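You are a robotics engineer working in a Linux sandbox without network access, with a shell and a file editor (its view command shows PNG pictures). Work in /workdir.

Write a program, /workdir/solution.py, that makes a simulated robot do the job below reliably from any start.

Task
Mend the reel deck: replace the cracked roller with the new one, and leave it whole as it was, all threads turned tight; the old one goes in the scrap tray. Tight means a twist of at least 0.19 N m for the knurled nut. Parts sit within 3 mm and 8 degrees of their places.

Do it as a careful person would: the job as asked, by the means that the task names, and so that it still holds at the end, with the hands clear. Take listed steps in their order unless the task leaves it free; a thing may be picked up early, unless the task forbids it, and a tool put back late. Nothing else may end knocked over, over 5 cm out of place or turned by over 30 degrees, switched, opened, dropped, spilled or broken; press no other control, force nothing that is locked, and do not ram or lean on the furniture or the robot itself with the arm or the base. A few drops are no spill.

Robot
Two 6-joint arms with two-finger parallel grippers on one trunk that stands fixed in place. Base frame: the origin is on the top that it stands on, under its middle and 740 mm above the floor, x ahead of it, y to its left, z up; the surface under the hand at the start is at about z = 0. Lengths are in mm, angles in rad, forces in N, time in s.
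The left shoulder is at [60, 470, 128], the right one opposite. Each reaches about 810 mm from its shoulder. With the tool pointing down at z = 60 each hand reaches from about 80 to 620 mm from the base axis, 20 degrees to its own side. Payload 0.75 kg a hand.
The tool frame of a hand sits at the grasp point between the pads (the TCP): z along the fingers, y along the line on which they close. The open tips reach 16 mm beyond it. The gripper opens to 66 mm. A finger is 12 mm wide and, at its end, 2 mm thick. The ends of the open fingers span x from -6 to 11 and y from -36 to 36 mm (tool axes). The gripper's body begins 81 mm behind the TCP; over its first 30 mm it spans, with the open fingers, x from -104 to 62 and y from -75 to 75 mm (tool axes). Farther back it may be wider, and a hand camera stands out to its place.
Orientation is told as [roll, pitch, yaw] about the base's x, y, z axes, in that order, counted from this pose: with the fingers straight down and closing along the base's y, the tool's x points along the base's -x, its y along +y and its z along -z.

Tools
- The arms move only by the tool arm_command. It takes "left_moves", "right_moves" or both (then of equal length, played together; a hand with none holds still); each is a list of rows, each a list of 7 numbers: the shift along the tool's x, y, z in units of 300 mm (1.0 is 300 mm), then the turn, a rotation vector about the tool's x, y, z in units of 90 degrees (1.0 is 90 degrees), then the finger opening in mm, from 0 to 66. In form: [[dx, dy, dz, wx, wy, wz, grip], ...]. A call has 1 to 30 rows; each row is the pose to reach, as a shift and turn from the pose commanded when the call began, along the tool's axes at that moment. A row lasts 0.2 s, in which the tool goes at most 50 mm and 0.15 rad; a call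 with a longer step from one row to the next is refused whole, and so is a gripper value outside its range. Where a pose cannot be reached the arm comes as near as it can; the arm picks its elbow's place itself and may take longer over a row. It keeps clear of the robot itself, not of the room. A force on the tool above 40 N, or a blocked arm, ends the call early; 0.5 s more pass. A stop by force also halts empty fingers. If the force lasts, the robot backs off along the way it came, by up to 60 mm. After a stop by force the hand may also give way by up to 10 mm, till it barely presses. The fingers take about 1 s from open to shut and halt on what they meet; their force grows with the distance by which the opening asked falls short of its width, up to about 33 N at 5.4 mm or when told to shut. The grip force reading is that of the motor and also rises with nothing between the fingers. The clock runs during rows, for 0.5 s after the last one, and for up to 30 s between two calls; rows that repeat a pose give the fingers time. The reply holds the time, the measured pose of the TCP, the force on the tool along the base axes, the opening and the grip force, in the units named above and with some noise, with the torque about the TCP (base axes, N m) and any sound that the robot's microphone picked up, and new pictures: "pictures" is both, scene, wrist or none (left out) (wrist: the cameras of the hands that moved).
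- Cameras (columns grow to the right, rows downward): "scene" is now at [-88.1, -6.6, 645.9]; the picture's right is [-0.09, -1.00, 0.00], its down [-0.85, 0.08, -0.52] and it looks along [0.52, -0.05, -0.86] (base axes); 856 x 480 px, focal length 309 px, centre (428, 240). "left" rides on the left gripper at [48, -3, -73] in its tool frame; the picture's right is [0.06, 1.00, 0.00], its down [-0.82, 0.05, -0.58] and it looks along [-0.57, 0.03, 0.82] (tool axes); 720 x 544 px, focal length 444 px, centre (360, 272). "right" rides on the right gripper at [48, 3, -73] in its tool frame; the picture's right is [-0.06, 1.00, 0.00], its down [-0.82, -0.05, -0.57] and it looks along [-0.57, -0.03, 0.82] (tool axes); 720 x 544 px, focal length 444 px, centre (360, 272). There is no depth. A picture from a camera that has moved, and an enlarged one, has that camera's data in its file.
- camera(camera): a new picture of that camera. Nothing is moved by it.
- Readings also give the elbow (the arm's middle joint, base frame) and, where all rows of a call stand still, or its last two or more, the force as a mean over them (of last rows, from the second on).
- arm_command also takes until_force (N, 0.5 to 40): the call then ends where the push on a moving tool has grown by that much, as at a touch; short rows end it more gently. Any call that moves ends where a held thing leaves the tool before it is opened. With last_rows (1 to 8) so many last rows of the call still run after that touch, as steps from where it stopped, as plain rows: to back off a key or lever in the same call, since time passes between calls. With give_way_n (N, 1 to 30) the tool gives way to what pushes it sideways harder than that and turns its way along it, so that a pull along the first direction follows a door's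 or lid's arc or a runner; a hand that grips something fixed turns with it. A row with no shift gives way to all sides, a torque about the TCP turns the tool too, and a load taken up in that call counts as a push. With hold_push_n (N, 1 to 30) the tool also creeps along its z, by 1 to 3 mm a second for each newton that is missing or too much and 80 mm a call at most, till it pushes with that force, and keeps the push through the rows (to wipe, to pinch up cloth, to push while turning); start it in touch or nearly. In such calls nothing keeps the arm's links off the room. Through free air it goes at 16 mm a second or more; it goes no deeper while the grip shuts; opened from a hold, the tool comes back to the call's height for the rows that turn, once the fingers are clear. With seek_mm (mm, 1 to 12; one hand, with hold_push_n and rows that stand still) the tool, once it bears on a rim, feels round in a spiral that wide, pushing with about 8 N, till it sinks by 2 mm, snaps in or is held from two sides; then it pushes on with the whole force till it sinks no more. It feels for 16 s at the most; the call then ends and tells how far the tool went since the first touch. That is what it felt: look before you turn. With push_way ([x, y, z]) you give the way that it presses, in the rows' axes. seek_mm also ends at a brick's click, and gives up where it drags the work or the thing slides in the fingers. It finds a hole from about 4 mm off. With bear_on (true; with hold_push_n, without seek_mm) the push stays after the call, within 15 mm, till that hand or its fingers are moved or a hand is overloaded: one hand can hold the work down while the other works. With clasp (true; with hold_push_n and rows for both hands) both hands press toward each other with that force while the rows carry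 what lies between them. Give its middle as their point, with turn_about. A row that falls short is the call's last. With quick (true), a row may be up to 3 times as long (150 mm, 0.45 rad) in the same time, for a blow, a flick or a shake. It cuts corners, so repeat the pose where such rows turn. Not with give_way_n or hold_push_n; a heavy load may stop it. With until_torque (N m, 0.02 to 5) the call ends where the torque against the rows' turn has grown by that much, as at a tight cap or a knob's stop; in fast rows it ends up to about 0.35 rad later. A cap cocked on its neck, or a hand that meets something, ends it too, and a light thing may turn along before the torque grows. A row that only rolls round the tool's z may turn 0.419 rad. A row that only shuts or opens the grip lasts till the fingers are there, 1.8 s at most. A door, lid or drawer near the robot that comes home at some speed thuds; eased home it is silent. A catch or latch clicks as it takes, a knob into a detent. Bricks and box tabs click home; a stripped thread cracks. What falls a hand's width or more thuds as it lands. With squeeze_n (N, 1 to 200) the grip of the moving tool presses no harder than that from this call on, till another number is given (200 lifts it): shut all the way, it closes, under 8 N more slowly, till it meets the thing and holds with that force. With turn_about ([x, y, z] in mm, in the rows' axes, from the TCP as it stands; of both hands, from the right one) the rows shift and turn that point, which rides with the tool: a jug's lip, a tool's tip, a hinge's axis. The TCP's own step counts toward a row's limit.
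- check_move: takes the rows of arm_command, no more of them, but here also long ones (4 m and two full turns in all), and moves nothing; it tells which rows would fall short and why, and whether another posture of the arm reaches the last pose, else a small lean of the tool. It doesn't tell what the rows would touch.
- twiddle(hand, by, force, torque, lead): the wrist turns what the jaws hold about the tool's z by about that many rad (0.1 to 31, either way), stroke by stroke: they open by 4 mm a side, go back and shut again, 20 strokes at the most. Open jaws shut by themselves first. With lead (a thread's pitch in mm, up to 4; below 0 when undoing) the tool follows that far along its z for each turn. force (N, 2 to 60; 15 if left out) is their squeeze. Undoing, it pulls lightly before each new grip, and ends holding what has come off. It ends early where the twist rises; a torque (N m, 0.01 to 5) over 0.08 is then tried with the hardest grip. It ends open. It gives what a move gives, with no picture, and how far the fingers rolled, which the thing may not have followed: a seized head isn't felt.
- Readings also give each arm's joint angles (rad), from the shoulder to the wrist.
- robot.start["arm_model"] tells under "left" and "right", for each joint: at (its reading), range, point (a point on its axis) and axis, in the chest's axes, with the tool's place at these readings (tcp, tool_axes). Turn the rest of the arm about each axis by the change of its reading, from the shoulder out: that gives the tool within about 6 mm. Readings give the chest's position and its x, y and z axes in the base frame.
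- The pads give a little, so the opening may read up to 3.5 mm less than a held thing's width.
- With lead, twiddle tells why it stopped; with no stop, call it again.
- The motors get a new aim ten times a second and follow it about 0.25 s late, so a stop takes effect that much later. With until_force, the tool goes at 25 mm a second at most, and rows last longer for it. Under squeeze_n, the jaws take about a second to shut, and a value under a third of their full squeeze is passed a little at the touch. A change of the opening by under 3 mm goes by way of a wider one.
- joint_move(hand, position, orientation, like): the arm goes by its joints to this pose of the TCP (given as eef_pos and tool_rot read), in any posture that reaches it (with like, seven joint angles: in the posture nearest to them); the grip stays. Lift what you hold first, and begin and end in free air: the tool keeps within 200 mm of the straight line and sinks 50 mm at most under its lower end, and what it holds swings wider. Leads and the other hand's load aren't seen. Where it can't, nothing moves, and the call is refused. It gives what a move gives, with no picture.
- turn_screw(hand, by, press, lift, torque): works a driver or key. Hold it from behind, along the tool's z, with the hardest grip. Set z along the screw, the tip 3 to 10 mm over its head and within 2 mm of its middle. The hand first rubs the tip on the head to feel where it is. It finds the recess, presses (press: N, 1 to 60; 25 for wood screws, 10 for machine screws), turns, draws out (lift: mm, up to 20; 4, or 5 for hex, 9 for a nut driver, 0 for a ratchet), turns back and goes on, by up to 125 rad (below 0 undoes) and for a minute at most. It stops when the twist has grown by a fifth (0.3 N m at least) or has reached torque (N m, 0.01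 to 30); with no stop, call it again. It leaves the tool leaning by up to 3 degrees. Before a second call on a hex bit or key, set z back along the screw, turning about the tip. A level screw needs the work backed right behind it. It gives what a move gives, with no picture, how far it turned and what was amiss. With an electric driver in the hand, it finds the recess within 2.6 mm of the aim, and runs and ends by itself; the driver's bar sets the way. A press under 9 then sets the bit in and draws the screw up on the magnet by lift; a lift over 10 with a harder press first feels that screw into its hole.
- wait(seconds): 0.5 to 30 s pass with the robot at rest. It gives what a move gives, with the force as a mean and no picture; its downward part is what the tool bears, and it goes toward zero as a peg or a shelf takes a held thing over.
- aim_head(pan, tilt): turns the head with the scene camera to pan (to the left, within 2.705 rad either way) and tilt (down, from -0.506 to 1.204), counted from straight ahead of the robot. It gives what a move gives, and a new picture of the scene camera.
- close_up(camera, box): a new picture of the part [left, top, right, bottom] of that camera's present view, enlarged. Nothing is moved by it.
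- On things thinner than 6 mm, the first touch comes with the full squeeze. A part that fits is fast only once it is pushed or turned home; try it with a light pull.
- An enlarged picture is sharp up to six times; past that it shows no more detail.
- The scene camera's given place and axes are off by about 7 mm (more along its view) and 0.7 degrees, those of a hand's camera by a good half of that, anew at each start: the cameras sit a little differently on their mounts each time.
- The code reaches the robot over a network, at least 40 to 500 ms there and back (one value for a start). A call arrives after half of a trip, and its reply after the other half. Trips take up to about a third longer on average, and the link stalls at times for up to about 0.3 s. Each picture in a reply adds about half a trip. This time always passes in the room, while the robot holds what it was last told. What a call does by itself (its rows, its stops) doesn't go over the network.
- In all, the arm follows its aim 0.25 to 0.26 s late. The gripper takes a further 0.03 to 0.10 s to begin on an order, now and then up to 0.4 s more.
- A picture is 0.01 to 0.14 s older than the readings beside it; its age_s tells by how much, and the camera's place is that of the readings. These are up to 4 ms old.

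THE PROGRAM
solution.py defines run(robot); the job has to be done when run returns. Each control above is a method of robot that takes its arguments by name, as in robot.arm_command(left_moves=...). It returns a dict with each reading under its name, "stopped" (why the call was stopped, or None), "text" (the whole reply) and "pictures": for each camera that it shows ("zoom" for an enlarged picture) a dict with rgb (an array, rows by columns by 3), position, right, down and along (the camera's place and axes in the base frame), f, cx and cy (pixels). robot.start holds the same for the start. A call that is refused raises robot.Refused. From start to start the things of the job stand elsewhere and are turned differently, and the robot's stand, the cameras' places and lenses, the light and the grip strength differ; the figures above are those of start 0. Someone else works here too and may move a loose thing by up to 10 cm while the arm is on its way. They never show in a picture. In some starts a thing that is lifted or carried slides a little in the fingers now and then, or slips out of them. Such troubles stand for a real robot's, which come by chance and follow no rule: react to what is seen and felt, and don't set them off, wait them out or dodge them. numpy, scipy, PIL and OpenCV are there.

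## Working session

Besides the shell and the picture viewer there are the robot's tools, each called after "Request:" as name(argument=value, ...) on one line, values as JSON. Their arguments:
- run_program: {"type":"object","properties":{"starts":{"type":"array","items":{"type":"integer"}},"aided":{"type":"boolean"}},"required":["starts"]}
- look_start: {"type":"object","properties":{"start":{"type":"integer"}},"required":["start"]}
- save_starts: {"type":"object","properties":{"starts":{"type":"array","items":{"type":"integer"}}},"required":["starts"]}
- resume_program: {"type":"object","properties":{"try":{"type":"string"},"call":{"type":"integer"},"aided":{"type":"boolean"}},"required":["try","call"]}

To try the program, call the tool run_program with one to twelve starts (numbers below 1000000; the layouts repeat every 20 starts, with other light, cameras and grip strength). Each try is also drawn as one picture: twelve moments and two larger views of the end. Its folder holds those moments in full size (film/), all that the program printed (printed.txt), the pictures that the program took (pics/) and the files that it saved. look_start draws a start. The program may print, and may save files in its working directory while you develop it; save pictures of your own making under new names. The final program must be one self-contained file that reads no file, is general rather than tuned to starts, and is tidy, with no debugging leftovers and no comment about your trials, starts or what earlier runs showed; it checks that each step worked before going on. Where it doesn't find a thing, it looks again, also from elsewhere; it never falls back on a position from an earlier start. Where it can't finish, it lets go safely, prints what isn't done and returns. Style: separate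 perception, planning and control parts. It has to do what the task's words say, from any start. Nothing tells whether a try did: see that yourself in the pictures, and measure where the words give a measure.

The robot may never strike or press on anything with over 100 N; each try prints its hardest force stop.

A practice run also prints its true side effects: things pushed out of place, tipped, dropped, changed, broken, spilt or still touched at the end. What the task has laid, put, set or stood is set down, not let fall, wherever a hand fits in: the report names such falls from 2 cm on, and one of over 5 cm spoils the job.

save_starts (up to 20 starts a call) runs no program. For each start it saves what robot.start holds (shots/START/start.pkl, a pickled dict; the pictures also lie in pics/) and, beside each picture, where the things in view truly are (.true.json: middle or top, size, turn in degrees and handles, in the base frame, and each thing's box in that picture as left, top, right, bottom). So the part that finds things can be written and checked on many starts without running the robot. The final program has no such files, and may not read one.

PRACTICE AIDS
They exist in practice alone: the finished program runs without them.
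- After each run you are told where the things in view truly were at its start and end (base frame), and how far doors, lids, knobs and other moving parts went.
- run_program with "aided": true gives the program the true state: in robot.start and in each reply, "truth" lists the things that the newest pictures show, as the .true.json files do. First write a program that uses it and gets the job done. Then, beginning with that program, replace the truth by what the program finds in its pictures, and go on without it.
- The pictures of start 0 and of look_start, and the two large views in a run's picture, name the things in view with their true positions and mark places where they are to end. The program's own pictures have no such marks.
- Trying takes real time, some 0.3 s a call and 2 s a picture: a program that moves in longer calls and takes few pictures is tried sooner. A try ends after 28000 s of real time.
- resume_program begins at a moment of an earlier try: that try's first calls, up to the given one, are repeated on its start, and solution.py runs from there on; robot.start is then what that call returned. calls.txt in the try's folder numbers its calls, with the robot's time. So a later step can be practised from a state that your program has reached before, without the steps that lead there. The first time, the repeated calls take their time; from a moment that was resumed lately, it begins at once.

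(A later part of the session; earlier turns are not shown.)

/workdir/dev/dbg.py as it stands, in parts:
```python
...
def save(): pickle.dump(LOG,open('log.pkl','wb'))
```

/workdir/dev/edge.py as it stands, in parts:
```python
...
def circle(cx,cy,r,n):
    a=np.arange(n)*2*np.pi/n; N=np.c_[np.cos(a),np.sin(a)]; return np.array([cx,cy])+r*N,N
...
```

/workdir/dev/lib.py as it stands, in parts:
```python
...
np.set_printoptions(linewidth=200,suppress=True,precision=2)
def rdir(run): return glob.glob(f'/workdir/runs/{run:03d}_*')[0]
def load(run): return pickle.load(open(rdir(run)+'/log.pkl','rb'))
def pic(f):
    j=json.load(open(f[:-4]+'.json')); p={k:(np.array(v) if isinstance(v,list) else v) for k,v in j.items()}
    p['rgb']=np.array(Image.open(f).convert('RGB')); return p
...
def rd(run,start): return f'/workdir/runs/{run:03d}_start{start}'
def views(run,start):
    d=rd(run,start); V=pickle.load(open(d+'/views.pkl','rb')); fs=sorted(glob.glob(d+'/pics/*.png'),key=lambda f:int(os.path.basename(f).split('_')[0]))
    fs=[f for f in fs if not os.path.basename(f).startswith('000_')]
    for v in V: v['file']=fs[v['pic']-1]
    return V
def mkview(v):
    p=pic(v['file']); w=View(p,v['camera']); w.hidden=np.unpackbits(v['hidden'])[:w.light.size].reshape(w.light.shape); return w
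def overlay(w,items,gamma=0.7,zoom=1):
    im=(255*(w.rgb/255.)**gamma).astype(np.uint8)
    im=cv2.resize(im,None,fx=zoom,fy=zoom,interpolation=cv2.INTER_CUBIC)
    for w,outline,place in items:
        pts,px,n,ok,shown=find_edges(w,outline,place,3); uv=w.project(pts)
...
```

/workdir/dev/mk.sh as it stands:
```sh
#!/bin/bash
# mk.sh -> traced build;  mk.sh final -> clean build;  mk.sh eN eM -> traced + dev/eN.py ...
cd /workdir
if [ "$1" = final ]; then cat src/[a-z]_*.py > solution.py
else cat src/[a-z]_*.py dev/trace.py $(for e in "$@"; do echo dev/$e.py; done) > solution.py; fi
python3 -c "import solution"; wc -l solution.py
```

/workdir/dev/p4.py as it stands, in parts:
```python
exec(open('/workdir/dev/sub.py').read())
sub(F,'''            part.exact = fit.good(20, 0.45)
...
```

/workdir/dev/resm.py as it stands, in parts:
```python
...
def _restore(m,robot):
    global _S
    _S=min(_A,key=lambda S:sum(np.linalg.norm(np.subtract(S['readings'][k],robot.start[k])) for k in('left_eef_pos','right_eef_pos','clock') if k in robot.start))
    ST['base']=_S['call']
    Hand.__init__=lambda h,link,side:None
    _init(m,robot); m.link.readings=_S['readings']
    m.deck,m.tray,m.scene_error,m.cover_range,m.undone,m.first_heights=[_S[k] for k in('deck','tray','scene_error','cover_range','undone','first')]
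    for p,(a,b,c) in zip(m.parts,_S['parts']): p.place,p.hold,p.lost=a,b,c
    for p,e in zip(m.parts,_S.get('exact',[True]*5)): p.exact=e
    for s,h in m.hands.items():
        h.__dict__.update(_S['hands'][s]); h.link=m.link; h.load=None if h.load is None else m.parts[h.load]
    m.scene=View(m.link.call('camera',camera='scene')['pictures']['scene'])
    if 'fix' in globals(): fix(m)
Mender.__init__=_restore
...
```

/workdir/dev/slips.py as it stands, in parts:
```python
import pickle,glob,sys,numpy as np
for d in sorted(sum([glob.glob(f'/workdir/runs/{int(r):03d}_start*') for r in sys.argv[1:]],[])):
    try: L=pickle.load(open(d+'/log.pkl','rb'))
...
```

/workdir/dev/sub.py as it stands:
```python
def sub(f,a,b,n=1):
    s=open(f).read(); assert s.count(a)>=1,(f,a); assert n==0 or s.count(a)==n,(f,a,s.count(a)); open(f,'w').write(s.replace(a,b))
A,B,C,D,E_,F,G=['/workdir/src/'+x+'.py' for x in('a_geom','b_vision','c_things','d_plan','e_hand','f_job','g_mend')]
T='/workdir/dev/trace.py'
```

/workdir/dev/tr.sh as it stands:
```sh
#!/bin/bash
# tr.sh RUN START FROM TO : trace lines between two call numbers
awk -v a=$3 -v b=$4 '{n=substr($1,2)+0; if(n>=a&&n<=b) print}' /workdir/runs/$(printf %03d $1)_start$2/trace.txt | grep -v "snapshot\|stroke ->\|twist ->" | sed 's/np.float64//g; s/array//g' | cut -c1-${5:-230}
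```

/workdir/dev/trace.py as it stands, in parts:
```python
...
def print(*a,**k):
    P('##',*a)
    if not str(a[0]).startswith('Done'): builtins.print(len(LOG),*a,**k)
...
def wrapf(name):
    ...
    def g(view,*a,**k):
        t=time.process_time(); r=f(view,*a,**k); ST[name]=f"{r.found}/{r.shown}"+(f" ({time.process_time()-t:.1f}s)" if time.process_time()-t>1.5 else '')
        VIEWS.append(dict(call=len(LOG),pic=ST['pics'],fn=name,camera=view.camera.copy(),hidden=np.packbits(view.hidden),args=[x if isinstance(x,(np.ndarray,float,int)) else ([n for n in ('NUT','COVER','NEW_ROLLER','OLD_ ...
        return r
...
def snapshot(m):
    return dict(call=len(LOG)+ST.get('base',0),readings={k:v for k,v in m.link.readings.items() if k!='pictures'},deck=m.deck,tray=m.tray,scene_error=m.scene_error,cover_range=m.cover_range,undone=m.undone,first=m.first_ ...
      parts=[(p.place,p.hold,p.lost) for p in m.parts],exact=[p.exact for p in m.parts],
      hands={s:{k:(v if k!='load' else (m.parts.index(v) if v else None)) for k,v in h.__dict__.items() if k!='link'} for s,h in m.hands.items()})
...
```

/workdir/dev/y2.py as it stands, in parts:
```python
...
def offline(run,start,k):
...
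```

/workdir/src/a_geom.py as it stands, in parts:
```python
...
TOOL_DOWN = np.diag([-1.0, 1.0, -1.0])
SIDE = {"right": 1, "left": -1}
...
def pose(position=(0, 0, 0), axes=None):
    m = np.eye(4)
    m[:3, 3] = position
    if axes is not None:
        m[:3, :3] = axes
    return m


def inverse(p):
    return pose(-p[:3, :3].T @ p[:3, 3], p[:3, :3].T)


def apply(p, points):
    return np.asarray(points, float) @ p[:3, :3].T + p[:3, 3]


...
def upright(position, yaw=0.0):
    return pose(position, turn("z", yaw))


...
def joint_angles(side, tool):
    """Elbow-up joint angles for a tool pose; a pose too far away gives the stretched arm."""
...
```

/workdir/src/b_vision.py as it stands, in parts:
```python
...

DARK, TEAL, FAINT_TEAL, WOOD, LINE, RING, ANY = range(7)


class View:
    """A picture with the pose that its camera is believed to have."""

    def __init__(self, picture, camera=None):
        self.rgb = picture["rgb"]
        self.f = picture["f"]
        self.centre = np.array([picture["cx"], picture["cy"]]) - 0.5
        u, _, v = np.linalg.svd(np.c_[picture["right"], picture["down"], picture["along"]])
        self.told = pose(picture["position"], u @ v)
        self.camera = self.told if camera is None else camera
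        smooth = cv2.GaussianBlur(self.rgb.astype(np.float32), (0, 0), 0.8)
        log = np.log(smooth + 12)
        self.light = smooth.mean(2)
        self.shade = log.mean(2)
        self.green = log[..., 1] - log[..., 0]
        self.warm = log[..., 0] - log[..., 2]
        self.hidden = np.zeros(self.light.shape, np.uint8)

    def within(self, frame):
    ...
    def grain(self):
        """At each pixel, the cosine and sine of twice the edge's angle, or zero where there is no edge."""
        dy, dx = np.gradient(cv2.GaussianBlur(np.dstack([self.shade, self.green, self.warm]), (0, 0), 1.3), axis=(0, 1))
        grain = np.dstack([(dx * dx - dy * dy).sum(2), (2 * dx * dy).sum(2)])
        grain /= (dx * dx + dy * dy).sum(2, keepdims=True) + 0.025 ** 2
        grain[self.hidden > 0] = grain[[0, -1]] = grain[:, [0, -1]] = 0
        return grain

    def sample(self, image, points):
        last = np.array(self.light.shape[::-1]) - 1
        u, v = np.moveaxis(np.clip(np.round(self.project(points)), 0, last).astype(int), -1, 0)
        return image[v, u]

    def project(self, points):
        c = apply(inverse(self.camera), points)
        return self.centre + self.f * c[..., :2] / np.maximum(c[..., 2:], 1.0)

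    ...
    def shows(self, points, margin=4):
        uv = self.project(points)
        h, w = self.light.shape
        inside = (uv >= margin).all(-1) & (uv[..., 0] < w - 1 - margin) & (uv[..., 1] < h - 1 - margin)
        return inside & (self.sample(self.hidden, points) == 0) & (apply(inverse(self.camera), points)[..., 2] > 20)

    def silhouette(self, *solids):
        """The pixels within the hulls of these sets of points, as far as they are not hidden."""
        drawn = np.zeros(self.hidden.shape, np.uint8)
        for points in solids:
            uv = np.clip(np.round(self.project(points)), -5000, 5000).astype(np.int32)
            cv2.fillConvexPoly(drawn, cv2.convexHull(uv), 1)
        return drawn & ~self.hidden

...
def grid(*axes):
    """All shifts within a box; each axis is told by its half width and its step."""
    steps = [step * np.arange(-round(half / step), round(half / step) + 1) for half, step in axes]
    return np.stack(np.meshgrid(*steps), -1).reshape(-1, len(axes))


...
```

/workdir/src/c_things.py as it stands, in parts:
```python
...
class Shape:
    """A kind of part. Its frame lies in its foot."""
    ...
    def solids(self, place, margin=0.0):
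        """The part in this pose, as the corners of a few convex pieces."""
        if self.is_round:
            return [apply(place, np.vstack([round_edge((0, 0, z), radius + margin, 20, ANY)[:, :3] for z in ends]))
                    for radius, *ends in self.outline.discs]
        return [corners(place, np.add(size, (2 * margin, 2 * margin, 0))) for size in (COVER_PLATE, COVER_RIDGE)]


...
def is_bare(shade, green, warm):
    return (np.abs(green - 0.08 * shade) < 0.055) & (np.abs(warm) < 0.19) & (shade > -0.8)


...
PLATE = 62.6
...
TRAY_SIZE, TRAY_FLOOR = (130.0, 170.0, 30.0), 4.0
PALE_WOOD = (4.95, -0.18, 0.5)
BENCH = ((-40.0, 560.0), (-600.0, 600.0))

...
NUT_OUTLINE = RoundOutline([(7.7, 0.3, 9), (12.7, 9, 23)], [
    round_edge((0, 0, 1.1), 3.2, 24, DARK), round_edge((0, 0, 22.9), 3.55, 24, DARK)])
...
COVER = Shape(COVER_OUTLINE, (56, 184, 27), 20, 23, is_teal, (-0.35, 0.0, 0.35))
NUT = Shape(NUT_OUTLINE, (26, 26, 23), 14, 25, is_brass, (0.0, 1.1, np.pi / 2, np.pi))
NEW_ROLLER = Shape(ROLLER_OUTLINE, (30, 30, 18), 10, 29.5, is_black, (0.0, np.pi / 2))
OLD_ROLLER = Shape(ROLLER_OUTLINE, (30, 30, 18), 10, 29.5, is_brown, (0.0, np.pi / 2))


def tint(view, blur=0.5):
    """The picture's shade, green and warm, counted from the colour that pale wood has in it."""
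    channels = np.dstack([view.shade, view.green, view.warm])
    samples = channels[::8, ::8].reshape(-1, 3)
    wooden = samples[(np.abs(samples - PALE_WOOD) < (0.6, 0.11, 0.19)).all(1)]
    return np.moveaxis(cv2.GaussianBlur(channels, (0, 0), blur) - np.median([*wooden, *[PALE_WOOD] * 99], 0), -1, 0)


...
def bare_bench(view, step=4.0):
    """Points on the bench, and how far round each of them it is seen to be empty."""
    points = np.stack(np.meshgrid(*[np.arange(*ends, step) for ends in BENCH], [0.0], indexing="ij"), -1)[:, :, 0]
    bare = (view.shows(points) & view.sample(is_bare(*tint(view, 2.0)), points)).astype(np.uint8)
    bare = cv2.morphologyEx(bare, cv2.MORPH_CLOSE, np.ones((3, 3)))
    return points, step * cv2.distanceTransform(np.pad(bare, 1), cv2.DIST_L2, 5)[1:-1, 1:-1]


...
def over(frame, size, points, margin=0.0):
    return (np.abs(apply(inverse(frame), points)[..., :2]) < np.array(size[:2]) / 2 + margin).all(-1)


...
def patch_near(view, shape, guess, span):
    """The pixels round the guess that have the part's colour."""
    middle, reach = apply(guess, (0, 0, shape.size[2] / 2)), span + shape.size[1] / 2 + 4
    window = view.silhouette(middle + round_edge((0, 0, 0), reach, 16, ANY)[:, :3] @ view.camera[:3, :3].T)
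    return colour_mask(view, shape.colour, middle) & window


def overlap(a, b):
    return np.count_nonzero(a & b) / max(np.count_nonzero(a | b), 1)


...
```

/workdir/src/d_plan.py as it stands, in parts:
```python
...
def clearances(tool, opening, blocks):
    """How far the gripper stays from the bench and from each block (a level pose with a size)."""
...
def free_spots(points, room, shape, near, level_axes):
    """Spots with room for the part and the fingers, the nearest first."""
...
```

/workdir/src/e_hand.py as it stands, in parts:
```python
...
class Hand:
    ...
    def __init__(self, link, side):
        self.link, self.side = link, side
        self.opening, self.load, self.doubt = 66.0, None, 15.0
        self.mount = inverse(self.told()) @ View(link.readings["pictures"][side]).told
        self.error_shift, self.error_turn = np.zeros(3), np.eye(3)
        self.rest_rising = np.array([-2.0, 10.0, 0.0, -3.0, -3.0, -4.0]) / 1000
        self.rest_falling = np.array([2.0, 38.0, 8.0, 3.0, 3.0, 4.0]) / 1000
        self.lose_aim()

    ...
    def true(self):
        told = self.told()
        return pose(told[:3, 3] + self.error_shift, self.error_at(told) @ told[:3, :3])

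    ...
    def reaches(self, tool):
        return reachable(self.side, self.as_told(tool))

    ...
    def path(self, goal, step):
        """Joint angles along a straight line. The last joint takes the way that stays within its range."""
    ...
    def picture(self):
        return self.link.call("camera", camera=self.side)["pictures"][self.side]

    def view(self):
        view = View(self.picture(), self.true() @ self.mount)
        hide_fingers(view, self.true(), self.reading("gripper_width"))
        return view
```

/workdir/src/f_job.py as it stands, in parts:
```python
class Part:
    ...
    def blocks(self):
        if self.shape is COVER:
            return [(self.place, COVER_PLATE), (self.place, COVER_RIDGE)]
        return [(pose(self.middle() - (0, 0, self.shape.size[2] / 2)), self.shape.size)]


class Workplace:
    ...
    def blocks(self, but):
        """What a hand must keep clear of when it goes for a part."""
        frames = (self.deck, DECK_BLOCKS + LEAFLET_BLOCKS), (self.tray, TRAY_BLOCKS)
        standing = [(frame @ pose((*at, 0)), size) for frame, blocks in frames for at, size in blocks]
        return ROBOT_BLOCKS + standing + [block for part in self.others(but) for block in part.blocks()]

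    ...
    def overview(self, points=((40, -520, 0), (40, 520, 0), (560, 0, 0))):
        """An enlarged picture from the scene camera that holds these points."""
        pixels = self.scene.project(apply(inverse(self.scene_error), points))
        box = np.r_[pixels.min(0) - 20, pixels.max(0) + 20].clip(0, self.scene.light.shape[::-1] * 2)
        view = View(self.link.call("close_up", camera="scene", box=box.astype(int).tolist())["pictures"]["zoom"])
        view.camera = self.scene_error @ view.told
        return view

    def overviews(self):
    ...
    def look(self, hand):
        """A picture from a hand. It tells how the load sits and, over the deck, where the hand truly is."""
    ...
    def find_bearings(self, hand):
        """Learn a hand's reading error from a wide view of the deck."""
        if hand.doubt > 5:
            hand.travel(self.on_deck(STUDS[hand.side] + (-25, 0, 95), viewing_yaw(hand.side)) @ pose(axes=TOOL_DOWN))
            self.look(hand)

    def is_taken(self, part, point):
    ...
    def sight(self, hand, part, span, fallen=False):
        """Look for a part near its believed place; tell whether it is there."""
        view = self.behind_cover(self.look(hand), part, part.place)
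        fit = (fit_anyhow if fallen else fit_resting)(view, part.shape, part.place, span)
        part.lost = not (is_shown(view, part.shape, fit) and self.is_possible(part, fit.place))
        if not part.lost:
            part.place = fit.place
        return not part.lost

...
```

```bash
cd /workdir && dev/tr.sh 28 41 554 696 210 | grep -v "look pic"
```

```text
[554 t762]  ## INJECT left nut [ -4. 70. 141.]
[556 t764] ## the left nut slipped out of the fingers; trying again
[558 t767] take left left nut
[558 t767]  search left nut
[561 t771]   candidates -> []
[564 t776]   candidates -> []
[571 t787]   candidates -> []
[579 t797]   candidates -> [([352., 103., 63.]), ([346., 105., 92.])]
[581 t801]   sight -> False 18/45 19/37 (2.3s) left nut at [-4.97 82.32 62.6 ] tilt 0.0 | T [360.0, 99.0, 74.0] err [5. 3.3 0.1] yaw -58.0 tilt 61
[583 t805]   sight -> False 16/86 43/83 (2.3s) left nut at [-10.97 83.83 92.44] tilt 0.0 | T [360.0, 99.0, 74.0] err [-1. 4.8 29.9] yaw -58.0 tilt 61
[587 t811]   candidates -> [([391., 152., 5.])]
[590 t816]   sight -> False 9/86 47/84 (2.5s) left nut at [ 33.95 130.58 5. ] tilt 0.0 | T [360.0, 99.0, 74.0] err [ 44. 51.6 -57.5] yaw -58.0 tilt 61
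[596 t829]   candidates -> []
[600 t837]   candidates -> []
[600 t837] ## the left nut was not found; trying again
[600 t837] take left left nut
[600 t837]  search left nut
[602 t840]   candidates -> []
[605 t845]   candidates -> []
[610 t854]   candidates -> []
[616 t862]   candidates -> [([353., 104., 63.]), ([347., 106., 92.])]
[620 t868]   sight -> True 14/45 58/70 (2.4s) left nut at [-19.37 74.31 68.21] tilt 60.8 | T [360.0, 99.0, 74.0] err [-0.9 0.7 -0.2] yaw -58.0 tilt 61
[620 t868]  pick left left nut
[623 t873]   sight -> True 56/69 56/69 (2.5s) left nut at [-19.38 74.43 68.7 ] tilt 60.9 | T [360.0, 99.0, 74.0] err [-0.9 0.7 0.3] yaw -58.0 tilt 61
[627 t882]   sight -> True 54/75 left nut at [-26.75 75.25 60.45] tilt 60.7 | T [360.0, 99.0, 74.0] err [-8.2 1.5 -7.9] yaw -58.0 tilt 61
[629 t883]   sight -> True 55/75 left nut at [-25.6 75.43 59.92] tilt 61.8 | T [360.0, 99.0, 74.0] err [-6.9 1.7 -8.6] yaw -58.0 tilt 61
[641 t897]   pull -> False Fz -20.4
[642 t898]   let_go left
[644 t901] ## the left nut does not come away; trying again
[645 t903] take left left nut
[645 t903] ## neither hand can get at the left nut; trying again
[645 t903] take left left nut
[645 t903]  search left nut
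[648 t909]   candidates -> []
[651 t914]   candidates -> []
[657 t924]   candidates -> []
[663 t931]   candidates -> [([355., 99., 63.]), ([346., 102., 92.])]
[666 t937]   sight -> True 14/54 60/71 (2.4s) left nut at [-18.67 74.87 69.68] tilt 61.8 | T [360.0, 100.0, 74.0] err [-0. 0.2 1.1] yaw -58.0 tilt 61
[666 t937]  pick left left nut
[669 t942]   sight -> True 61/70 61/70 (2.5s) left nut at [-18.29 74.88 68.88] tilt 61.5 | T [360.0, 100.0, 74.0] err [0.3 0.2 0.4] yaw -58.0 tilt 61
[673 t950]   sight -> True 43/46 left nut at [-16.84 75.35 65.68] tilt 62.1 | T [360.0, 100.0, 74.0] err [ 1.8 0.7 -2.9] yaw -58.0 tilt 61
[677 t955]   pull -> False Fz -23.2
[678 t956]   let_go left
[680 t959] ## the left nut does not come away; trying again
[681 t961] take left left nut
[681 t961]  pick left left nut
[684 t965]   sight -> True 64/72 64/72 (2.5s) left nut at [-18.36 77.95 68.03] tilt 61.5 | T [360.0, 103.0, 74.0] err [ 0.3 0.2 -0.5] yaw -59.0 tilt 61
[688 t974]   sight -> True 42/45 left nut at [-17.58 78.54 66.25] tilt 62.2 | T [360.0, 103.0, 74.0] err [ 1.1 0.8 -2.4] yaw -59.0 tilt 61
[691 t978]   pull -> False Fz -21.3
[692 t979]   let_go left
[694 t981] ## the left nut does not come away; trying again
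[695 t983] take left left nut
[695 t983]  pick left left nut
```

```bash
cd /workdir && grep -n "snapshot" runs/028_start39/trace.txt | head -5; cat > dev/y3.py <<'EOF'
exec(open('/workdir/dev/y2.py').read().split("if __name__")[0])
run,start,k,picno=map(int,sys.argv[1:5])
m=offline(run,start,k); h=[h for h in m.hands.values() if h.load][0]; part=h.load
fs=sorted(glob.glob(rd(run,start)+'/pics/*.png'),key=lambda f:int(os.path.basename(f).split('_')[0])); fs=[f for f in fs if not os.path.basename(f).startswith('000_')]
print([(i+1,os.path.basename(f)) for i,f in enumerate(fs)][picno-4:picno+4])
v=View(pic(fs[picno-1])); v.camera=m.scene_error@v.told
pts,room=bare_bench(v)
sp=free_spots(pts,room,part.shape,(130,-120*SIDE[h.side]),m.deck[:3,:3]); print(len(sp))
for s in sp[:12]:
    tool=s@inverse(part.hold); print(s[:2,3],h.reaches(tool),joint_angles(h.side,tool),np.sort(clearances(tool,37,m.blocks(part)))[:3])
im=v.rgb.copy()
for p in pts[room>33]: cv2.circle(im,tuple(v.project(p).round().astype(int)),1,(0,255,0),-1)
b=is_bare(*tint(v,2.0)); im2=v.rgb.copy(); im2[~b]=(im2[~b]*0.4+np.array([150,0,150])*0.6).astype(np.uint8)
Image.fromarray(np.vstack([im,im2])).save('view/a.png')
EOF
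grep -o "look pic[0-9]*" runs/028_start39/trace.txt | tail -3
```

```text
5:[15 t14] snapshot 1 begin call 15
33:[112 t167] snapshot 2 trouble call 112
53:[147 t215] snapshot 3 remove_nut call 147
83:[240 t361] snapshot 4 remove_nut call 240
96:[257 t387] snapshot 5 trouble call 257
look pic40
look pic41
look pic43
```

```bash
cd /workdir && python3 dev/y3.py 28 39 5 45
```

```text
[(42, '291_right.png'), (43, '292_zoom.png'), (44, '293_zoom.png'), (45, '296_zoom.png'), (46, '297_zoom.png'), (47, '299_zoom.png'), (48, '300_zoom.png'), (49, '302_zoom.png')]
0
```

View /workdir/view/a.png

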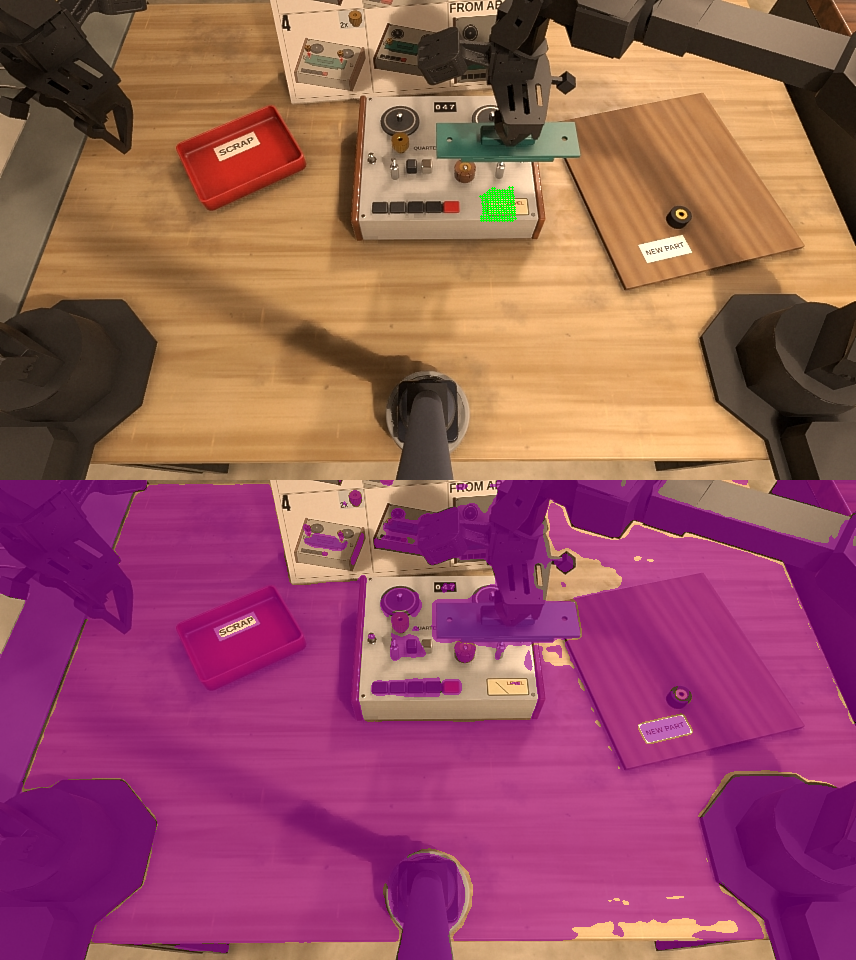

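```bash
cd /workdir && ls shots | tr '\n' ' '; ls shots/1 shots/1/pics; python3 -c "
import json;print(json.dumps(json.load(open('shots/1/pics/000_scene.true.json')))[:900])"; df -h /workdir | tail -1
```

```text
0 1 10 11 12 13 14 15 16 17 18 19 2 3 4 5 6 7 8 9 shots/1:
pics
start.pkl

shots/1/pics:
000_left.json
000_left.png
000_left.true.json
000_right.json
000_right.png
000_right.true.json
000_scene.json
000_scene.png
000_scene.true.json
{"time_s": 0.0, "things": [{"name": "new roller", "centre": [362.0, -173.0, 20.0], "size": [30.0, 30.0, 18.0], "yaw": -120.0, "tilt": 0, "foot_top_z": [11.0, 29.0], "box": [610, 261, 629, 277]}, {"name": "head cover", "centre": [328.0, 20.0, 94.0], "size": [184.0, 56.0, 27.0], "yaw": -90.0, "tilt": 0, "foot_top_z": [80.0, 107.0], "box": [491, 198, 586, 256]}, {"name": "knurled nut", "centre": [328.0, 95.0, 104.0], "size": [26.0, 26.0, 23.0], "yaw": -90.0, "tilt": 0, "foot_top_z": [93.0, 116.0], "box": [498, 199, 512, 214]}, {"name": "knurled nut", "centre": [328.0, -55.0, 104.0], "size": [26.0, 26.0, 23.0], "yaw": -90.0, "tilt": 0, "foot_top_z": [93.0, 116.0], "box": [569, 229, 585, 244]}, {"name": "scrap tray inside", "top": [405.0, 362.0, 4.0], "size": [156.0, 116.0], "yaw": -100.0}, {"name": "portable reel deck", "centre": [370.0, 20.0, 52.0], "size": [270.0, 234.0, 104.0], "yaw": -90
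/dev/vda        252G  6.0G   76G   8% /
```

Request:
save_starts(starts=[20,21,22,23,24,25,26,27,28,29,30,31,32,33,34,35,36,37,38,39])

```text
shots/20: start.pkl, pics/000_scene.true.json, pics/000_right.true.json, pics/000_left.true.json
shots/21: start.pkl, pics/000_scene.true.json, pics/000_right.true.json, pics/000_left.true.json
shots/22: start.pkl, pics/000_scene.true.json, pics/000_right.true.json, pics/000_left.true.json
shots/23: start.pkl, pics/000_scene.true.json, pics/000_right.true.json, pics/000_left.true.json
shots/24: start.pkl, pics/000_scene.true.json, pics/000_right.true.json, pics/000_left.true.json
shots/25: start.pkl, pics/000_scene.true.json, pics/000_right.true.json, pics/000_left.true.json
shots/26: start.pkl, pics/000_scene.true.json, pics/000_right.true.json, pics/000_left.true.json
shots/27: start.pkl, pics/000_scene.true.json, pics/000_right.true.json, pics/000_left.true.json
shots/28: start.pkl, pics/000_scene.true.json, pics/000_right.true.json, pics/000_left.true.json
shots/29: start.pkl, pics/000_scene.true.json, pics/000_right.true.json, pics/000_left.true.json
shots/30: start.pkl, pics/000_scene.true.json, pics/000_right.true.json, pics/000_left.true.json
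shots/31: start.pkl, pics/000_scene.true.json, pics/000_right.true.json, pics/000_left.true.json
shots/32: start.pkl, pics/000_scene.true.json, pics/000_right.true.json, pics/000_left.true.json
shots/33: start.pkl, pics/000_scene.true.json, pics/000_right.true.json, pics/000_left.true.json
shots/34: start.pkl, pics/000_scene.true.json, pics/000_right.true.json, pics/000_left.true.json
shots/35: start.pkl, pics/000_scene.true.json, pics/000_right.true.json, pics/000_left.true.json
shots/36: start.pkl, pics/000_scene.true.json, pics/000_right.true.json, pics/000_left.true.json
shots/37: start.pkl, pics/000_scene.true.json, pics/000_right.true.json, pics/000_left.true.json
shots/38: start.pkl, pics/000_scene.true.json, pics/000_right.true.json, pics/000_left.true.json
shots/39: start.pkl, pics/000_scene.true.json, pics/000_right.true.json, pics/000_left.true.json
```

Request:
save_starts(starts=[40,41,42,43,44,45,46,47,48,49,50,51,52,53,54,55,56,57,58,59])

```text
shots/40: start.pkl, pics/000_scene.true.json, pics/000_right.true.json, pics/000_left.true.json
shots/41: start.pkl, pics/000_scene.true.json, pics/000_right.true.json, pics/000_left.true.json
shots/42: start.pkl, pics/000_scene.true.json, pics/000_right.true.json, pics/000_left.true.json
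shots/43: start.pkl, pics/000_scene.true.json, pics/000_right.true.json, pics/000_left.true.json
shots/44: start.pkl, pics/000_scene.true.json, pics/000_right.true.json, pics/000_left.true.json
shots/45: start.pkl, pics/000_scene.true.json, pics/000_right.true.json, pics/000_left.true.json
shots/46: start.pkl, pics/000_scene.true.json, pics/000_right.true.json, pics/000_left.true.json
shots/47: start.pkl, pics/000_scene.true.json, pics/000_right.true.json, pics/000_left.true.json
shots/48: start.pkl, pics/000_scene.true.json, pics/000_right.true.json, pics/000_left.true.json
shots/49: start.pkl, pics/000_scene.true.json, pics/000_right.true.json, pics/000_left.true.json
shots/50: start.pkl, pics/000_scene.true.json, pics/000_right.true.json, pics/000_left.true.json
shots/51: start.pkl, pics/000_scene.true.json, pics/000_right.true.json, pics/000_left.true.json
shots/52: start.pkl, pics/000_scene.true.json, pics/000_right.true.json, pics/000_left.true.json
shots/53: start.pkl, pics/000_scene.true.json, pics/000_right.true.json, pics/000_left.true.json
shots/54: start.pkl, pics/000_scene.true.json, pics/000_right.true.json, pics/000_left.true.json
shots/55: start.pkl, pics/000_scene.true.json, pics/000_right.true.json, pics/000_left.true.json
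shots/56: start.pkl, pics/000_scene.true.json, pics/000_right.true.json, pics/000_left.true.json
shots/57: start.pkl, pics/000_scene.true.json, pics/000_right.true.json, pics/000_left.true.json
shots/58: start.pkl, pics/000_scene.true.json, pics/000_right.true.json, pics/000_left.true.json
shots/59: start.pkl, pics/000_scene.true.json, pics/000_right.true.json, pics/000_left.true.json
```

Request:
save_starts(starts=[60,61,62,63,64,65,66,67,68,69,70,71,72,73,74,75,76,77,78,79])

```text
shots/60: start.pkl, pics/000_scene.true.json, pics/000_right.true.json, pics/000_left.true.json
shots/61: start.pkl, pics/000_scene.true.json, pics/000_right.true.json, pics/000_left.true.json
shots/62: start.pkl, pics/000_scene.true.json, pics/000_right.true.json, pics/000_left.true.json
shots/63: start.pkl, pics/000_scene.true.json, pics/000_right.true.json, pics/000_left.true.json
shots/64: start.pkl, pics/000_scene.true.json, pics/000_right.true.json, pics/000_left.true.json
shots/65: start.pkl, pics/000_scene.true.json, pics/000_right.true.json, pics/000_left.true.json
shots/66: start.pkl, pics/000_scene.true.json, pics/000_right.true.json, pics/000_left.true.json
shots/67: start.pkl, pics/000_scene.true.json, pics/000_right.true.json, pics/000_left.true.json
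shots/68: start.pkl, pics/000_scene.true.json, pics/000_right.true.json, pics/000_left.true.json
shots/69: start.pkl, pics/000_scene.true.json, pics/000_right.true.json, pics/000_left.true.json
shots/70: start.pkl, pics/000_scene.true.json, pics/000_right.true.json, pics/000_left.true.json
shots/71: start.pkl, pics/000_scene.true.json, pics/000_right.true.json, pics/000_left.true.json
shots/72: start.pkl, pics/000_scene.true.json, pics/000_right.true.json, pics/000_left.true.json
shots/73: start.pkl, pics/000_scene.true.json, pics/000_right.true.json, pics/000_left.true.json
shots/74: start.pkl, pics/000_scene.true.json, pics/000_right.true.json, pics/000_left.true.json
shots/75: start.pkl, pics/000_scene.true.json, pics/000_right.true.json, pics/000_left.true.json
shots/76: start.pkl, pics/000_scene.true.json, pics/000_right.true.json, pics/000_left.true.json
shots/77: start.pkl, pics/000_scene.true.json, pics/000_right.true.json, pics/000_left.true.json
shots/78: start.pkl, pics/000_scene.true.json, pics/000_right.true.json, pics/000_left.true.json
shots/79: start.pkl, pics/000_scene.true.json, pics/000_right.true.json, pics/000_left.true.json
```

Request:
save_starts(starts=[80,81,82,83,84,85,86,87,88,89,90,91,92,93,94,95,96,97,98,99])

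```text
shots/80: start.pkl, pics/000_scene.true.json, pics/000_right.true.json, pics/000_left.true.json
shots/81: start.pkl, pics/000_scene.true.json, pics/000_right.true.json, pics/000_left.true.json
shots/82: start.pkl, pics/000_scene.true.json, pics/000_right.true.json, pics/000_left.true.json
shots/83: start.pkl, pics/000_scene.true.json, pics/000_right.true.json, pics/000_left.true.json
shots/84: start.pkl, pics/000_scene.true.json, pics/000_right.true.json, pics/000_left.true.json
shots/85: start.pkl, pics/000_scene.true.json, pics/000_right.true.json, pics/000_left.true.json
shots/86: start.pkl, pics/000_scene.true.json, pics/000_right.true.json, pics/000_left.true.json
shots/87: start.pkl, pics/000_scene.true.json, pics/000_right.true.json, pics/000_left.true.json
shots/88: start.pkl, pics/000_scene.true.json, pics/000_right.true.json, pics/000_left.true.json
shots/89: start.pkl, pics/000_scene.true.json, pics/000_right.true.json, pics/000_left.true.json
shots/90: start.pkl, pics/000_scene.true.json, pics/000_right.true.json, pics/000_left.true.json
shots/91: start.pkl, pics/000_scene.true.json, pics/000_right.true.json, pics/000_left.true.json
shots/92: start.pkl, pics/000_scene.true.json, pics/000_right.true.json, pics/000_left.true.json
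shots/93: start.pkl, pics/000_scene.true.json, pics/000_right.true.json, pics/000_left.true.json
shots/94: start.pkl, pics/000_scene.true.json, pics/000_right.true.json, pics/000_left.true.json
shots/95: start.pkl, pics/000_scene.true.json, pics/000_right.true.json, pics/000_left.true.json
shots/96: start.pkl, pics/000_scene.true.json, pics/000_right.true.json, pics/000_left.true.json
shots/97: start.pkl, pics/000_scene.true.json, pics/000_right.true.json, pics/000_left.true.json
shots/98: start.pkl, pics/000_scene.true.json, pics/000_right.true.json, pics/000_left.true.json
shots/99: start.pkl, pics/000_scene.true.json, pics/000_right.true.json, pics/000_left.true.json
```

```bash
cd /workdir; cat > dev/y4.py <<'EOF'
exec(open('/workdir/dev/lib.py').read())
R={}
def shot(s,cam):
    v=View(pic(f'/workdir/shots/{s}/pics/000_{cam}.png')); T={t['name']:t for t in json.load(open(f'/workdir/shots/{s}/pics/000_scene.true.json'))['things']}
    return v,T
if __name__=='__main__':
  for s in range(100):
    for cam in ('scene','left','right'):
        v,T=shot(s,cam); d=np.array([*T['portable reel deck']['centre'][:2],0])
        ch=np.dstack([v.shade,v.green,v.warm])
        pl=grid((110,4),(118,4),(0,1))+d+(0,0,PLATE); pl=pl[v.shows(pl)]
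        c=v.sample(ch,pl); c=c[c[:,0]>np.median(c[:,0])-0.1] if len(c) else c
        plate=np.median(c,0) if len(c)>20 else np.full(3,np.nan)
        w=grid((300,6),(480,6),(0,1))+(260,0,0); ok=v.shows(w)&(w[:,0]<480)&(w[:,0]>60)
        for name,size,m in (('portable reel deck',(330,290),0),('scrap tray',(210,170),0),('spares board',(340,340),0)):
            if name in T: ok&=~over(upright(T[name]['centre'],np.radians(T[name]['yaw'])),size,w)
        ok&=~over(pose(d+(80,0,0)),(300,330),w)
        c2=v.sample(ch,w[ok]); c2=c2[c2[:,0]>4.2]
        wood=np.median(c2,0) if len(c2)>30 else np.full(3,np.nan)
        ref=(ch[...,:].transpose(2,0,1)-tint(v))[:,5:-5,5:-5].mean((1,2))
        R[s,cam]=(plate,wood,ref,len(c),len(c2))
  pickle.dump(R,open('y4.pkl','wb'))
  for cam in ('scene','left','right'):
    P,W,Rf=[np.array([R[s,cam][k] for s in range(100)]) for k in range(3)]
    for n,x in (('plate',P),('wood',W),('wood-plate',W-P),('ref-wood',Rf-W)):
        print(cam,n,np.isfinite(x[:,0]).sum(),*[np.nanpercentile(x[:,k],[0,5,50,95,100]) for k in range(3)])
    print(' bad ref',[s for s in range(100) if abs((Rf-W)[s,2])>0.1 or abs((Rf-W)[s,1])>0.04])
EOF
python3 dev/y4.py
```

```text
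scene plate 100 [4.89 5.01 5.18 5.4  5.45] [-0.16 -0.11 -0.05  0.    0.03] [-0.02  0.03  0.13  0.24  0.34]
scene wood 100 [4.68 4.82 4.99 5.18 5.28] [-0.3  -0.25 -0.18 -0.12 -0.1 ] [0.37 0.4  0.5  0.62 0.75]
scene wood-plate 100 [-0.31 -0.29 -0.19 -0.12 -0.03] [-0.15 -0.14 -0.13 -0.13 -0.12] [0.34 0.35 0.38 0.4  0.42]
scene ref-wood 100 [-0.19 -0.07 -0.02  0.04  0.08] [-0.02 -0.01 -0.    0.03  0.1 ] [-0.31 -0.12 -0.    0.02  0.04]
 bad ref [29, 31, 39, 68, 70, 79, 87]
left plate 98 [4.65 4.74 5.13 5.39 5.53] [-0.17 -0.1  -0.05  0.01  0.08] [-0.09  0.03  0.13  0.22  0.32]
left wood 100 [4.54 4.79 4.94 5.17 5.23] [-0.31 -0.24 -0.19 -0.13 -0.06] [0.3  0.41 0.53 0.62 0.71]
left wood-plate 98 [-0.46 -0.36 -0.18  0.08  0.22] [-0.18 -0.15 -0.14 -0.13 -0.12] [0.34 0.36 0.4  0.42 0.46]
left ref-wood 100 [-0.23 -0.11 -0.04  0.01  0.08] [-0.04 -0.01 -0.    0.02  0.11] [-0.29 -0.06 -0.    0.03  0.06]
 bad ref [1, 9, 47, 49, 87, 90]
right plate 100 [4.78 4.88 5.11 5.38 5.47] [-0.16 -0.11 -0.05  0.    0.01] [-0.    0.04  0.14  0.23  0.31]
right wood 44 [4.42 4.63 4.98 5.24 5.41] [-0.25 -0.24 -0.16 -0.1  -0.04] [0.11 0.23 0.45 0.58 0.62]
right wood-plate 44 [-1.04 -0.48 -0.13  0.08  0.12] [-0.24 -0.15 -0.12 -0.06 -0.  ] [0.   0.13 0.33 0.43 0.48]
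right ref-wood 44 [-0.42 -0.32 -0.16  0.14  0.74] [-0.19 -0.1  -0.04  0.03  0.06] [-0.14 -0.07  0.08  0.26  0.44]
 bad ref [0, 8, 12, 13, 14, 15, 20, 23, 25, 31, 33, 34, 46, 53, 54, 56, 66, 73, 76, 80, 82, 84, 93, 95, 99]
```

```bash
cd /workdir && cat > dev/p5.py <<'EOF'
exec(open('/workdir/dev/sub.py').read())
sub(B,'''DARK, TEAL, FAINT_TEAL, WOOD, LINE, RING, ANY = range(7)
''','''DARK, TEAL, FAINT_TEAL, WOOD, LINE, RING, ANY = range(7)
PALE_WOOD, PLATE_TO_WOOD = (4.95, -0.18, 0.5), (-0.19, -0.135, 0.39)
''')
sub(B,'''    """A picture with the pose that its camera is believed to have."""

    def __init__(self, picture, camera=None):
        self.rgb = picture["rgb"]
        self.f = picture["f"]
''','''    """A picture, with the pose that its camera is believed to have and the colour that it gives the bench."""

    def __init__(self, picture, camera=None, wood=PALE_WOOD):
        self.f, self.wood = picture["f"], wood
''')
sub(B,'cv2.GaussianBlur(self.rgb.astype(np.float32), (0, 0), 0.8)','cv2.GaussianBlur(picture["rgb"].astype(np.float32), (0, 0), 0.8)')
sub(B,'''        self.hidden = np.zeros(self.light.shape, np.uint8)
''','''        self.colours = np.dstack([self.shade, self.green, self.warm])
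        self.hidden = np.zeros(self.light.shape, np.uint8)
''')
sub(B,'cv2.GaussianBlur(np.dstack([self.shade, self.green, self.warm]), (0, 0), 1.3)','cv2.GaussianBlur(self.colours, (0, 0), 1.3)')
sub(C,'PALE_WOOD = (4.95, -0.18, 0.5)\n','')
sub(C,'''def tint(view, blur=0.5):
    """The picture's shade, green and warm, counted from the colour that pale wood has in it."""
    channels = np.dstack([view.shade, view.green, view.warm])
    samples = channels[::8, ::8].reshape(-1, 3)
    wooden = samples[(np.abs(samples - PALE_WOOD) < (0.6, 0.11, 0.19)).all(1)]
    return np.moveaxis(cv2.GaussianBlur(channels, (0, 0), blur) - np.median([*wooden, *[PALE_WOOD] * 99], 0), -1, 0)
''','''def wood_colour(view, deck):
    """The colour that the bench has for this camera and in this light, judged by the deck's grey plate."""
    points = apply(deck, grid((110, 4), (118, 4), (0, 1)) + (0, 0, PLATE))
    colours = view.sample(view.colours, points[view.shows(points)])
    return np.median(colours[colours[:, 0] > np.median(colours[:, 0]) - 0.1], 0) + PLATE_TO_WOOD


def tint(view, blur=0.5):
    """The picture's shade, green and warm, counted from the colour that the bench has in it."""
    samples = view.colours[::8, ::8].reshape(-1, 3)
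    wooden = samples[(np.abs(samples - view.wood) < (0.6, 0.08, 0.15)).all(1)]
    return np.moveaxis(cv2.GaussianBlur(view.colours, (0, 0), blur) - np.median([*wooden, *[view.wood] * 99], 0), -1, 0)
''')
sub(E_,'''        self.opening, self.load, self.doubt = 66.0, None, 15.0
''','''        self.opening, self.load, self.doubt, self.wood = 66.0, None, 15.0, PALE_WOOD
''')
sub(E_,'View(self.picture(), self.true() @ self.mount)','View(self.picture(), self.true() @ self.mount, self.wood)')
sub(F,'''        view.camera = self.scene_error @ view.told
        return view
''','''        view.camera, view.wood = self.scene_error @ view.told, self.scene.wood
        return view
''')
sub(F,'''                view.camera = self.scene_error @ view.told
                for part''','''                view.camera = self.scene_error @ view.told
                view.wood = self.scene.wood = wood_colour(view, deck)
                for part''')
sub(F,'''        """Learn a hand's reading error from a wide view of the deck."""''','''        """Learn a hand's reading error and its camera's colours from a wide view of the deck."""''')
sub(F,'''@ pose(axes=TOOL_DOWN))
            self.look(hand)
''','''@ pose(axes=TOOL_DOWN))
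            hand.wood = wood_colour(self.look(hand), self.deck)
''')
sub(C,'NUT = Shape(NUT_OUTLINE, (26, 26, 23), 14, 25, is_brass, (0.0, 1.1, np.pi / 2, np.pi))','NUT = Shape(NUT_OUTLINE, (26, 26, 23), 14, 25, is_brass, (0.0, 0.55, 1.1, np.pi / 2, 2.35, np.pi))')
sub(C,'29.5, is_black, (0.0, np.pi / 2))','29.5, is_black, (0.0, 0.75, np.pi / 2))')
sub(C,'29.5, is_brown, (0.0, np.pi / 2))','29.5, is_brown, (0.0, 0.75, np.pi / 2))')
sub(T,"hidden=np.packbits(view.hidden),","hidden=np.packbits(view.hidden),wood=view.wood,")
sub(T,"scene_error=m.scene_error,","scene_error=m.scene_error,wood=m.scene.wood,")
sub('/workdir/dev/resm.py',"    if 'fix' in globals()","    m.scene.wood=_S.get('wood',PALE_WOOD)\n    for h in m.hands.values(): h.__dict__.setdefault('wood',PALE_WOOD)\n    if 'fix' in globals()")
sub('/workdir/dev/lib.py',"def rdir(run)","_vi=View.__init__\ndef _vinit(s,p,*a,**k): _vi(s,p,*a,**k); s.rgb=p['rgb']\nView.__init__=_vinit\ndef rdir(run)")
sub('/workdir/dev/lib.py',"w=View(p,v['camera']);","w=View(p,v['camera'],v.get('wood',PALE_WOOD));")
sub('/workdir/dev/lib.py',"    for v in V: v['file']=fs[v['pic']-1]\n","""    for v in V: v['file']=fs[v['pic']-1]
    W={}
    for v in V:
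        cam=v['file'].split('_')[-1][:-4]
        if 'wood' not in v:
            if cam not in W and v['fn']=='fit_deck' and v['found']>0.6*v['shown']: W[cam]=wood_colour(mkview(v),v['place'])
            v['wood']=W.get(cam,PALE_WOOD)
""")
EOF
python3 dev/p5.py; dev/mk.sh; cat > dev/y5.py <<'EOF'
# colour share of true fits, with the per-camera reference
exec(open('/workdir/dev/lib.py').read())
out=[]
for d in sorted(sum([glob.glob(f'/workdir/runs/{int(r):03d}_start*') for r in sys.argv[1:]],[])):
    run,s=int(d.split('/')[-1][:3]),int(d.split('start')[1])
    V=views(run,s); last={}
    for v in V:
        if v['fn'] in('fit_resting','fit_anyhow') and 'zoom' not in v['file'] and v['found']>0.72*v['shown']: last[v['pic']]=v
    sh={}; dev=[]
    for v in last.values():
        w=mkview(v); shape=globals()[v['args'][0]]; drawn=w.silhouette(*shape.solids(v['place']))
        sh.setdefault(v['args'][0],[]).append(overlap(drawn,drawn&patch_near(w,shape,v['place'],0)))
        if shape is COVER and v['place'][2,3]<10: dev.append((w.colours.transpose(2,0,1)-tint(w))[:,5:-5,5:-5].mean((1,2))-w.wood)
    print(run,s,{k:f'{min(x):.2f}/{np.median(x):.2f}' for k,x in sh.items()},'bench-ref',np.mean(dev,0) if dev else '',flush=True)
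EOF
python3 dev/y5.py 28 18
```

```text
1817 solution.py
18 20 {'NUT': '0.71/0.83', 'COVER': '0.99/0.99', 'OLD_ROLLER': '0.77/0.86', 'NEW_ROLLER': '0.00/0.99'} bench-ref [-0.04  0.   -0.01]
18 21 {'NUT': '0.78/0.82', 'COVER': '0.99/1.00', 'OLD_ROLLER': '0.79/0.82', 'NEW_ROLLER': '0.98/0.99'} bench-ref [ 0.13  0.01 -0.02]
18 22 {'NUT': '0.77/0.81', 'COVER': '0.98/0.99', 'OLD_ROLLER': '0.79/0.81', 'NEW_ROLLER': '0.96/0.98'} bench-ref [ 0.17  0.01 -0.03]
18 23 {'NUT': '0.75/0.80', 'COVER': '0.98/0.99'} bench-ref [ 0.02  0.01 -0.05]
18 24 {'NUT': '0.72/0.79', 'COVER': '0.99/0.99', 'OLD_ROLLER': '0.02/0.77'} bench-ref [-0.01  0.01 -0.04]
18 25 {'NUT': '0.65/0.83', 'COVER': '0.99/0.99'} bench-ref [-0.09 -0.    0.01]
18 26 {'NUT': '0.66/0.82', 'COVER': '0.98/0.99', 'OLD_ROLLER': '0.32/0.73', 'NEW_ROLLER': '0.98/0.99'} bench-ref [-0.01  0.   -0.02]
18 27 {'NUT': '0.69/0.82', 'COVER': '0.99/0.99', 'OLD_ROLLER': '0.73/0.79', 'NEW_ROLLER': '0.96/0.98'} bench-ref [-0.06  0.   -0.02]
18 28 {'NUT': '0.72/0.80', 'COVER': '0.99/0.99', 'OLD_ROLLER': '0.78/0.89', 'NEW_ROLLER': '0.98/0.99'} bench-ref [-0.03  0.01 -0.03]
18 29 {'NUT': '0.59/0.78', 'COVER': '0.99/0.99', 'OLD_ROLLER': '0.82/0.91', 'NEW_ROLLER': '0.98/0.98'} bench-ref [-0.07  0.    0.  ]
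18 30 {'NUT': '0.66/0.84', 'COVER': '0.98/0.99', 'OLD_ROLLER': '0.34/0.77', 'NEW_ROLLER': '0.98/0.99'} bench-ref [-0.07  0.01 -0.06]
18 31 {'NUT': '0.77/0.83', 'COVER': '0.99/0.99', 'OLD_ROLLER': '0.77/0.82', 'NEW_ROLLER': '0.98/0.98'} bench-ref [-0.09  0.01 -0.03]
28 32 {'NUT': '0.61/0.82', 'COVER': '0.99/0.99', 'OLD_ROLLER': '0.37/0.75', 'NEW_ROLLER': '0.98/0.99'} bench-ref [-0.07  0.   -0.03]
28 33 {'NUT': '0.69/0.85', 'COVER': '0.92/0.99', 'OLD_ROLLER': '0.70/0.77', 'NEW_ROLLER': '0.98/0.98'} bench-ref [ 0.05  0.01 -0.02]
28 34 {'NUT': '0.73/0.79', 'COVER': '0.98/0.99', 'OLD_ROLLER': '0.46/0.78', 'NEW_ROLLER': '0.98/0.98'} bench-ref [-0.06  0.01 -0.04]
28 35 {'NUT': '0.65/0.83', 'COVER': '0.98/0.99', 'OLD_ROLLER': '0.76/0.79', 'NEW_ROLLER': '0.98/0.98'} bench-ref [-0.    0.01 -0.03]
28 36 {'NUT': '0.58/0.83', 'COVER': '0.99/0.99', 'OLD_ROLLER': '0.26/0.80', 'NEW_ROLLER': '0.98/0.99'} bench-ref [-0.1   0.   -0.04]
28 37 {'NUT': '0.72/0.80', 'COVER': '0.99/1.00', 'OLD_ROLLER': '0.77/0.83', 'NEW_ROLLER': '0.98/0.98'} bench-ref [ 0.11  0.01 -0.02]
28 38 {'NUT': '0.76/0.83', 'COVER': '0.98/0.99', 'OLD_ROLLER': '0.77/0.87', 'NEW_ROLLER': '0.98/0.98'} bench-ref [ 0.1   0.01 -0.04]
28 39 {'NUT': '0.64/0.80', 'COVER': '1.00/1.00'} bench-ref 
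28 40 {'NUT': '0.78/0.82', 'COVER': '0.98/0.99', 'OLD_ROLLER': '0.71/0.81', 'NEW_ROLLER': '0.98/0.99'} bench-ref [ 0.17  0.01 -0.03]
28 41 {'NUT': '0.56/0.82', 'COVER': '0.99/0.99', 'OLD_ROLLER': '0.75/0.77', 'NEW_ROLLER': '0.98/0.98'} bench-ref [-0.11  0.01 -0.04]
28 42 {'NUT': '0.61/0.81', 'COVER': '0.99/0.99', 'OLD_ROLLER': '0.75/0.78'} bench-ref [-0.18  0.   -0.01]
28 43 {'NUT': '0.26/0.80', 'COVER': '0.91/0.98', 'OLD_ROLLER': '0.19/0.52', 'NEW_ROLLER': '0.97/0.98'} bench-ref [-0.17 -0.03  0.02]
```

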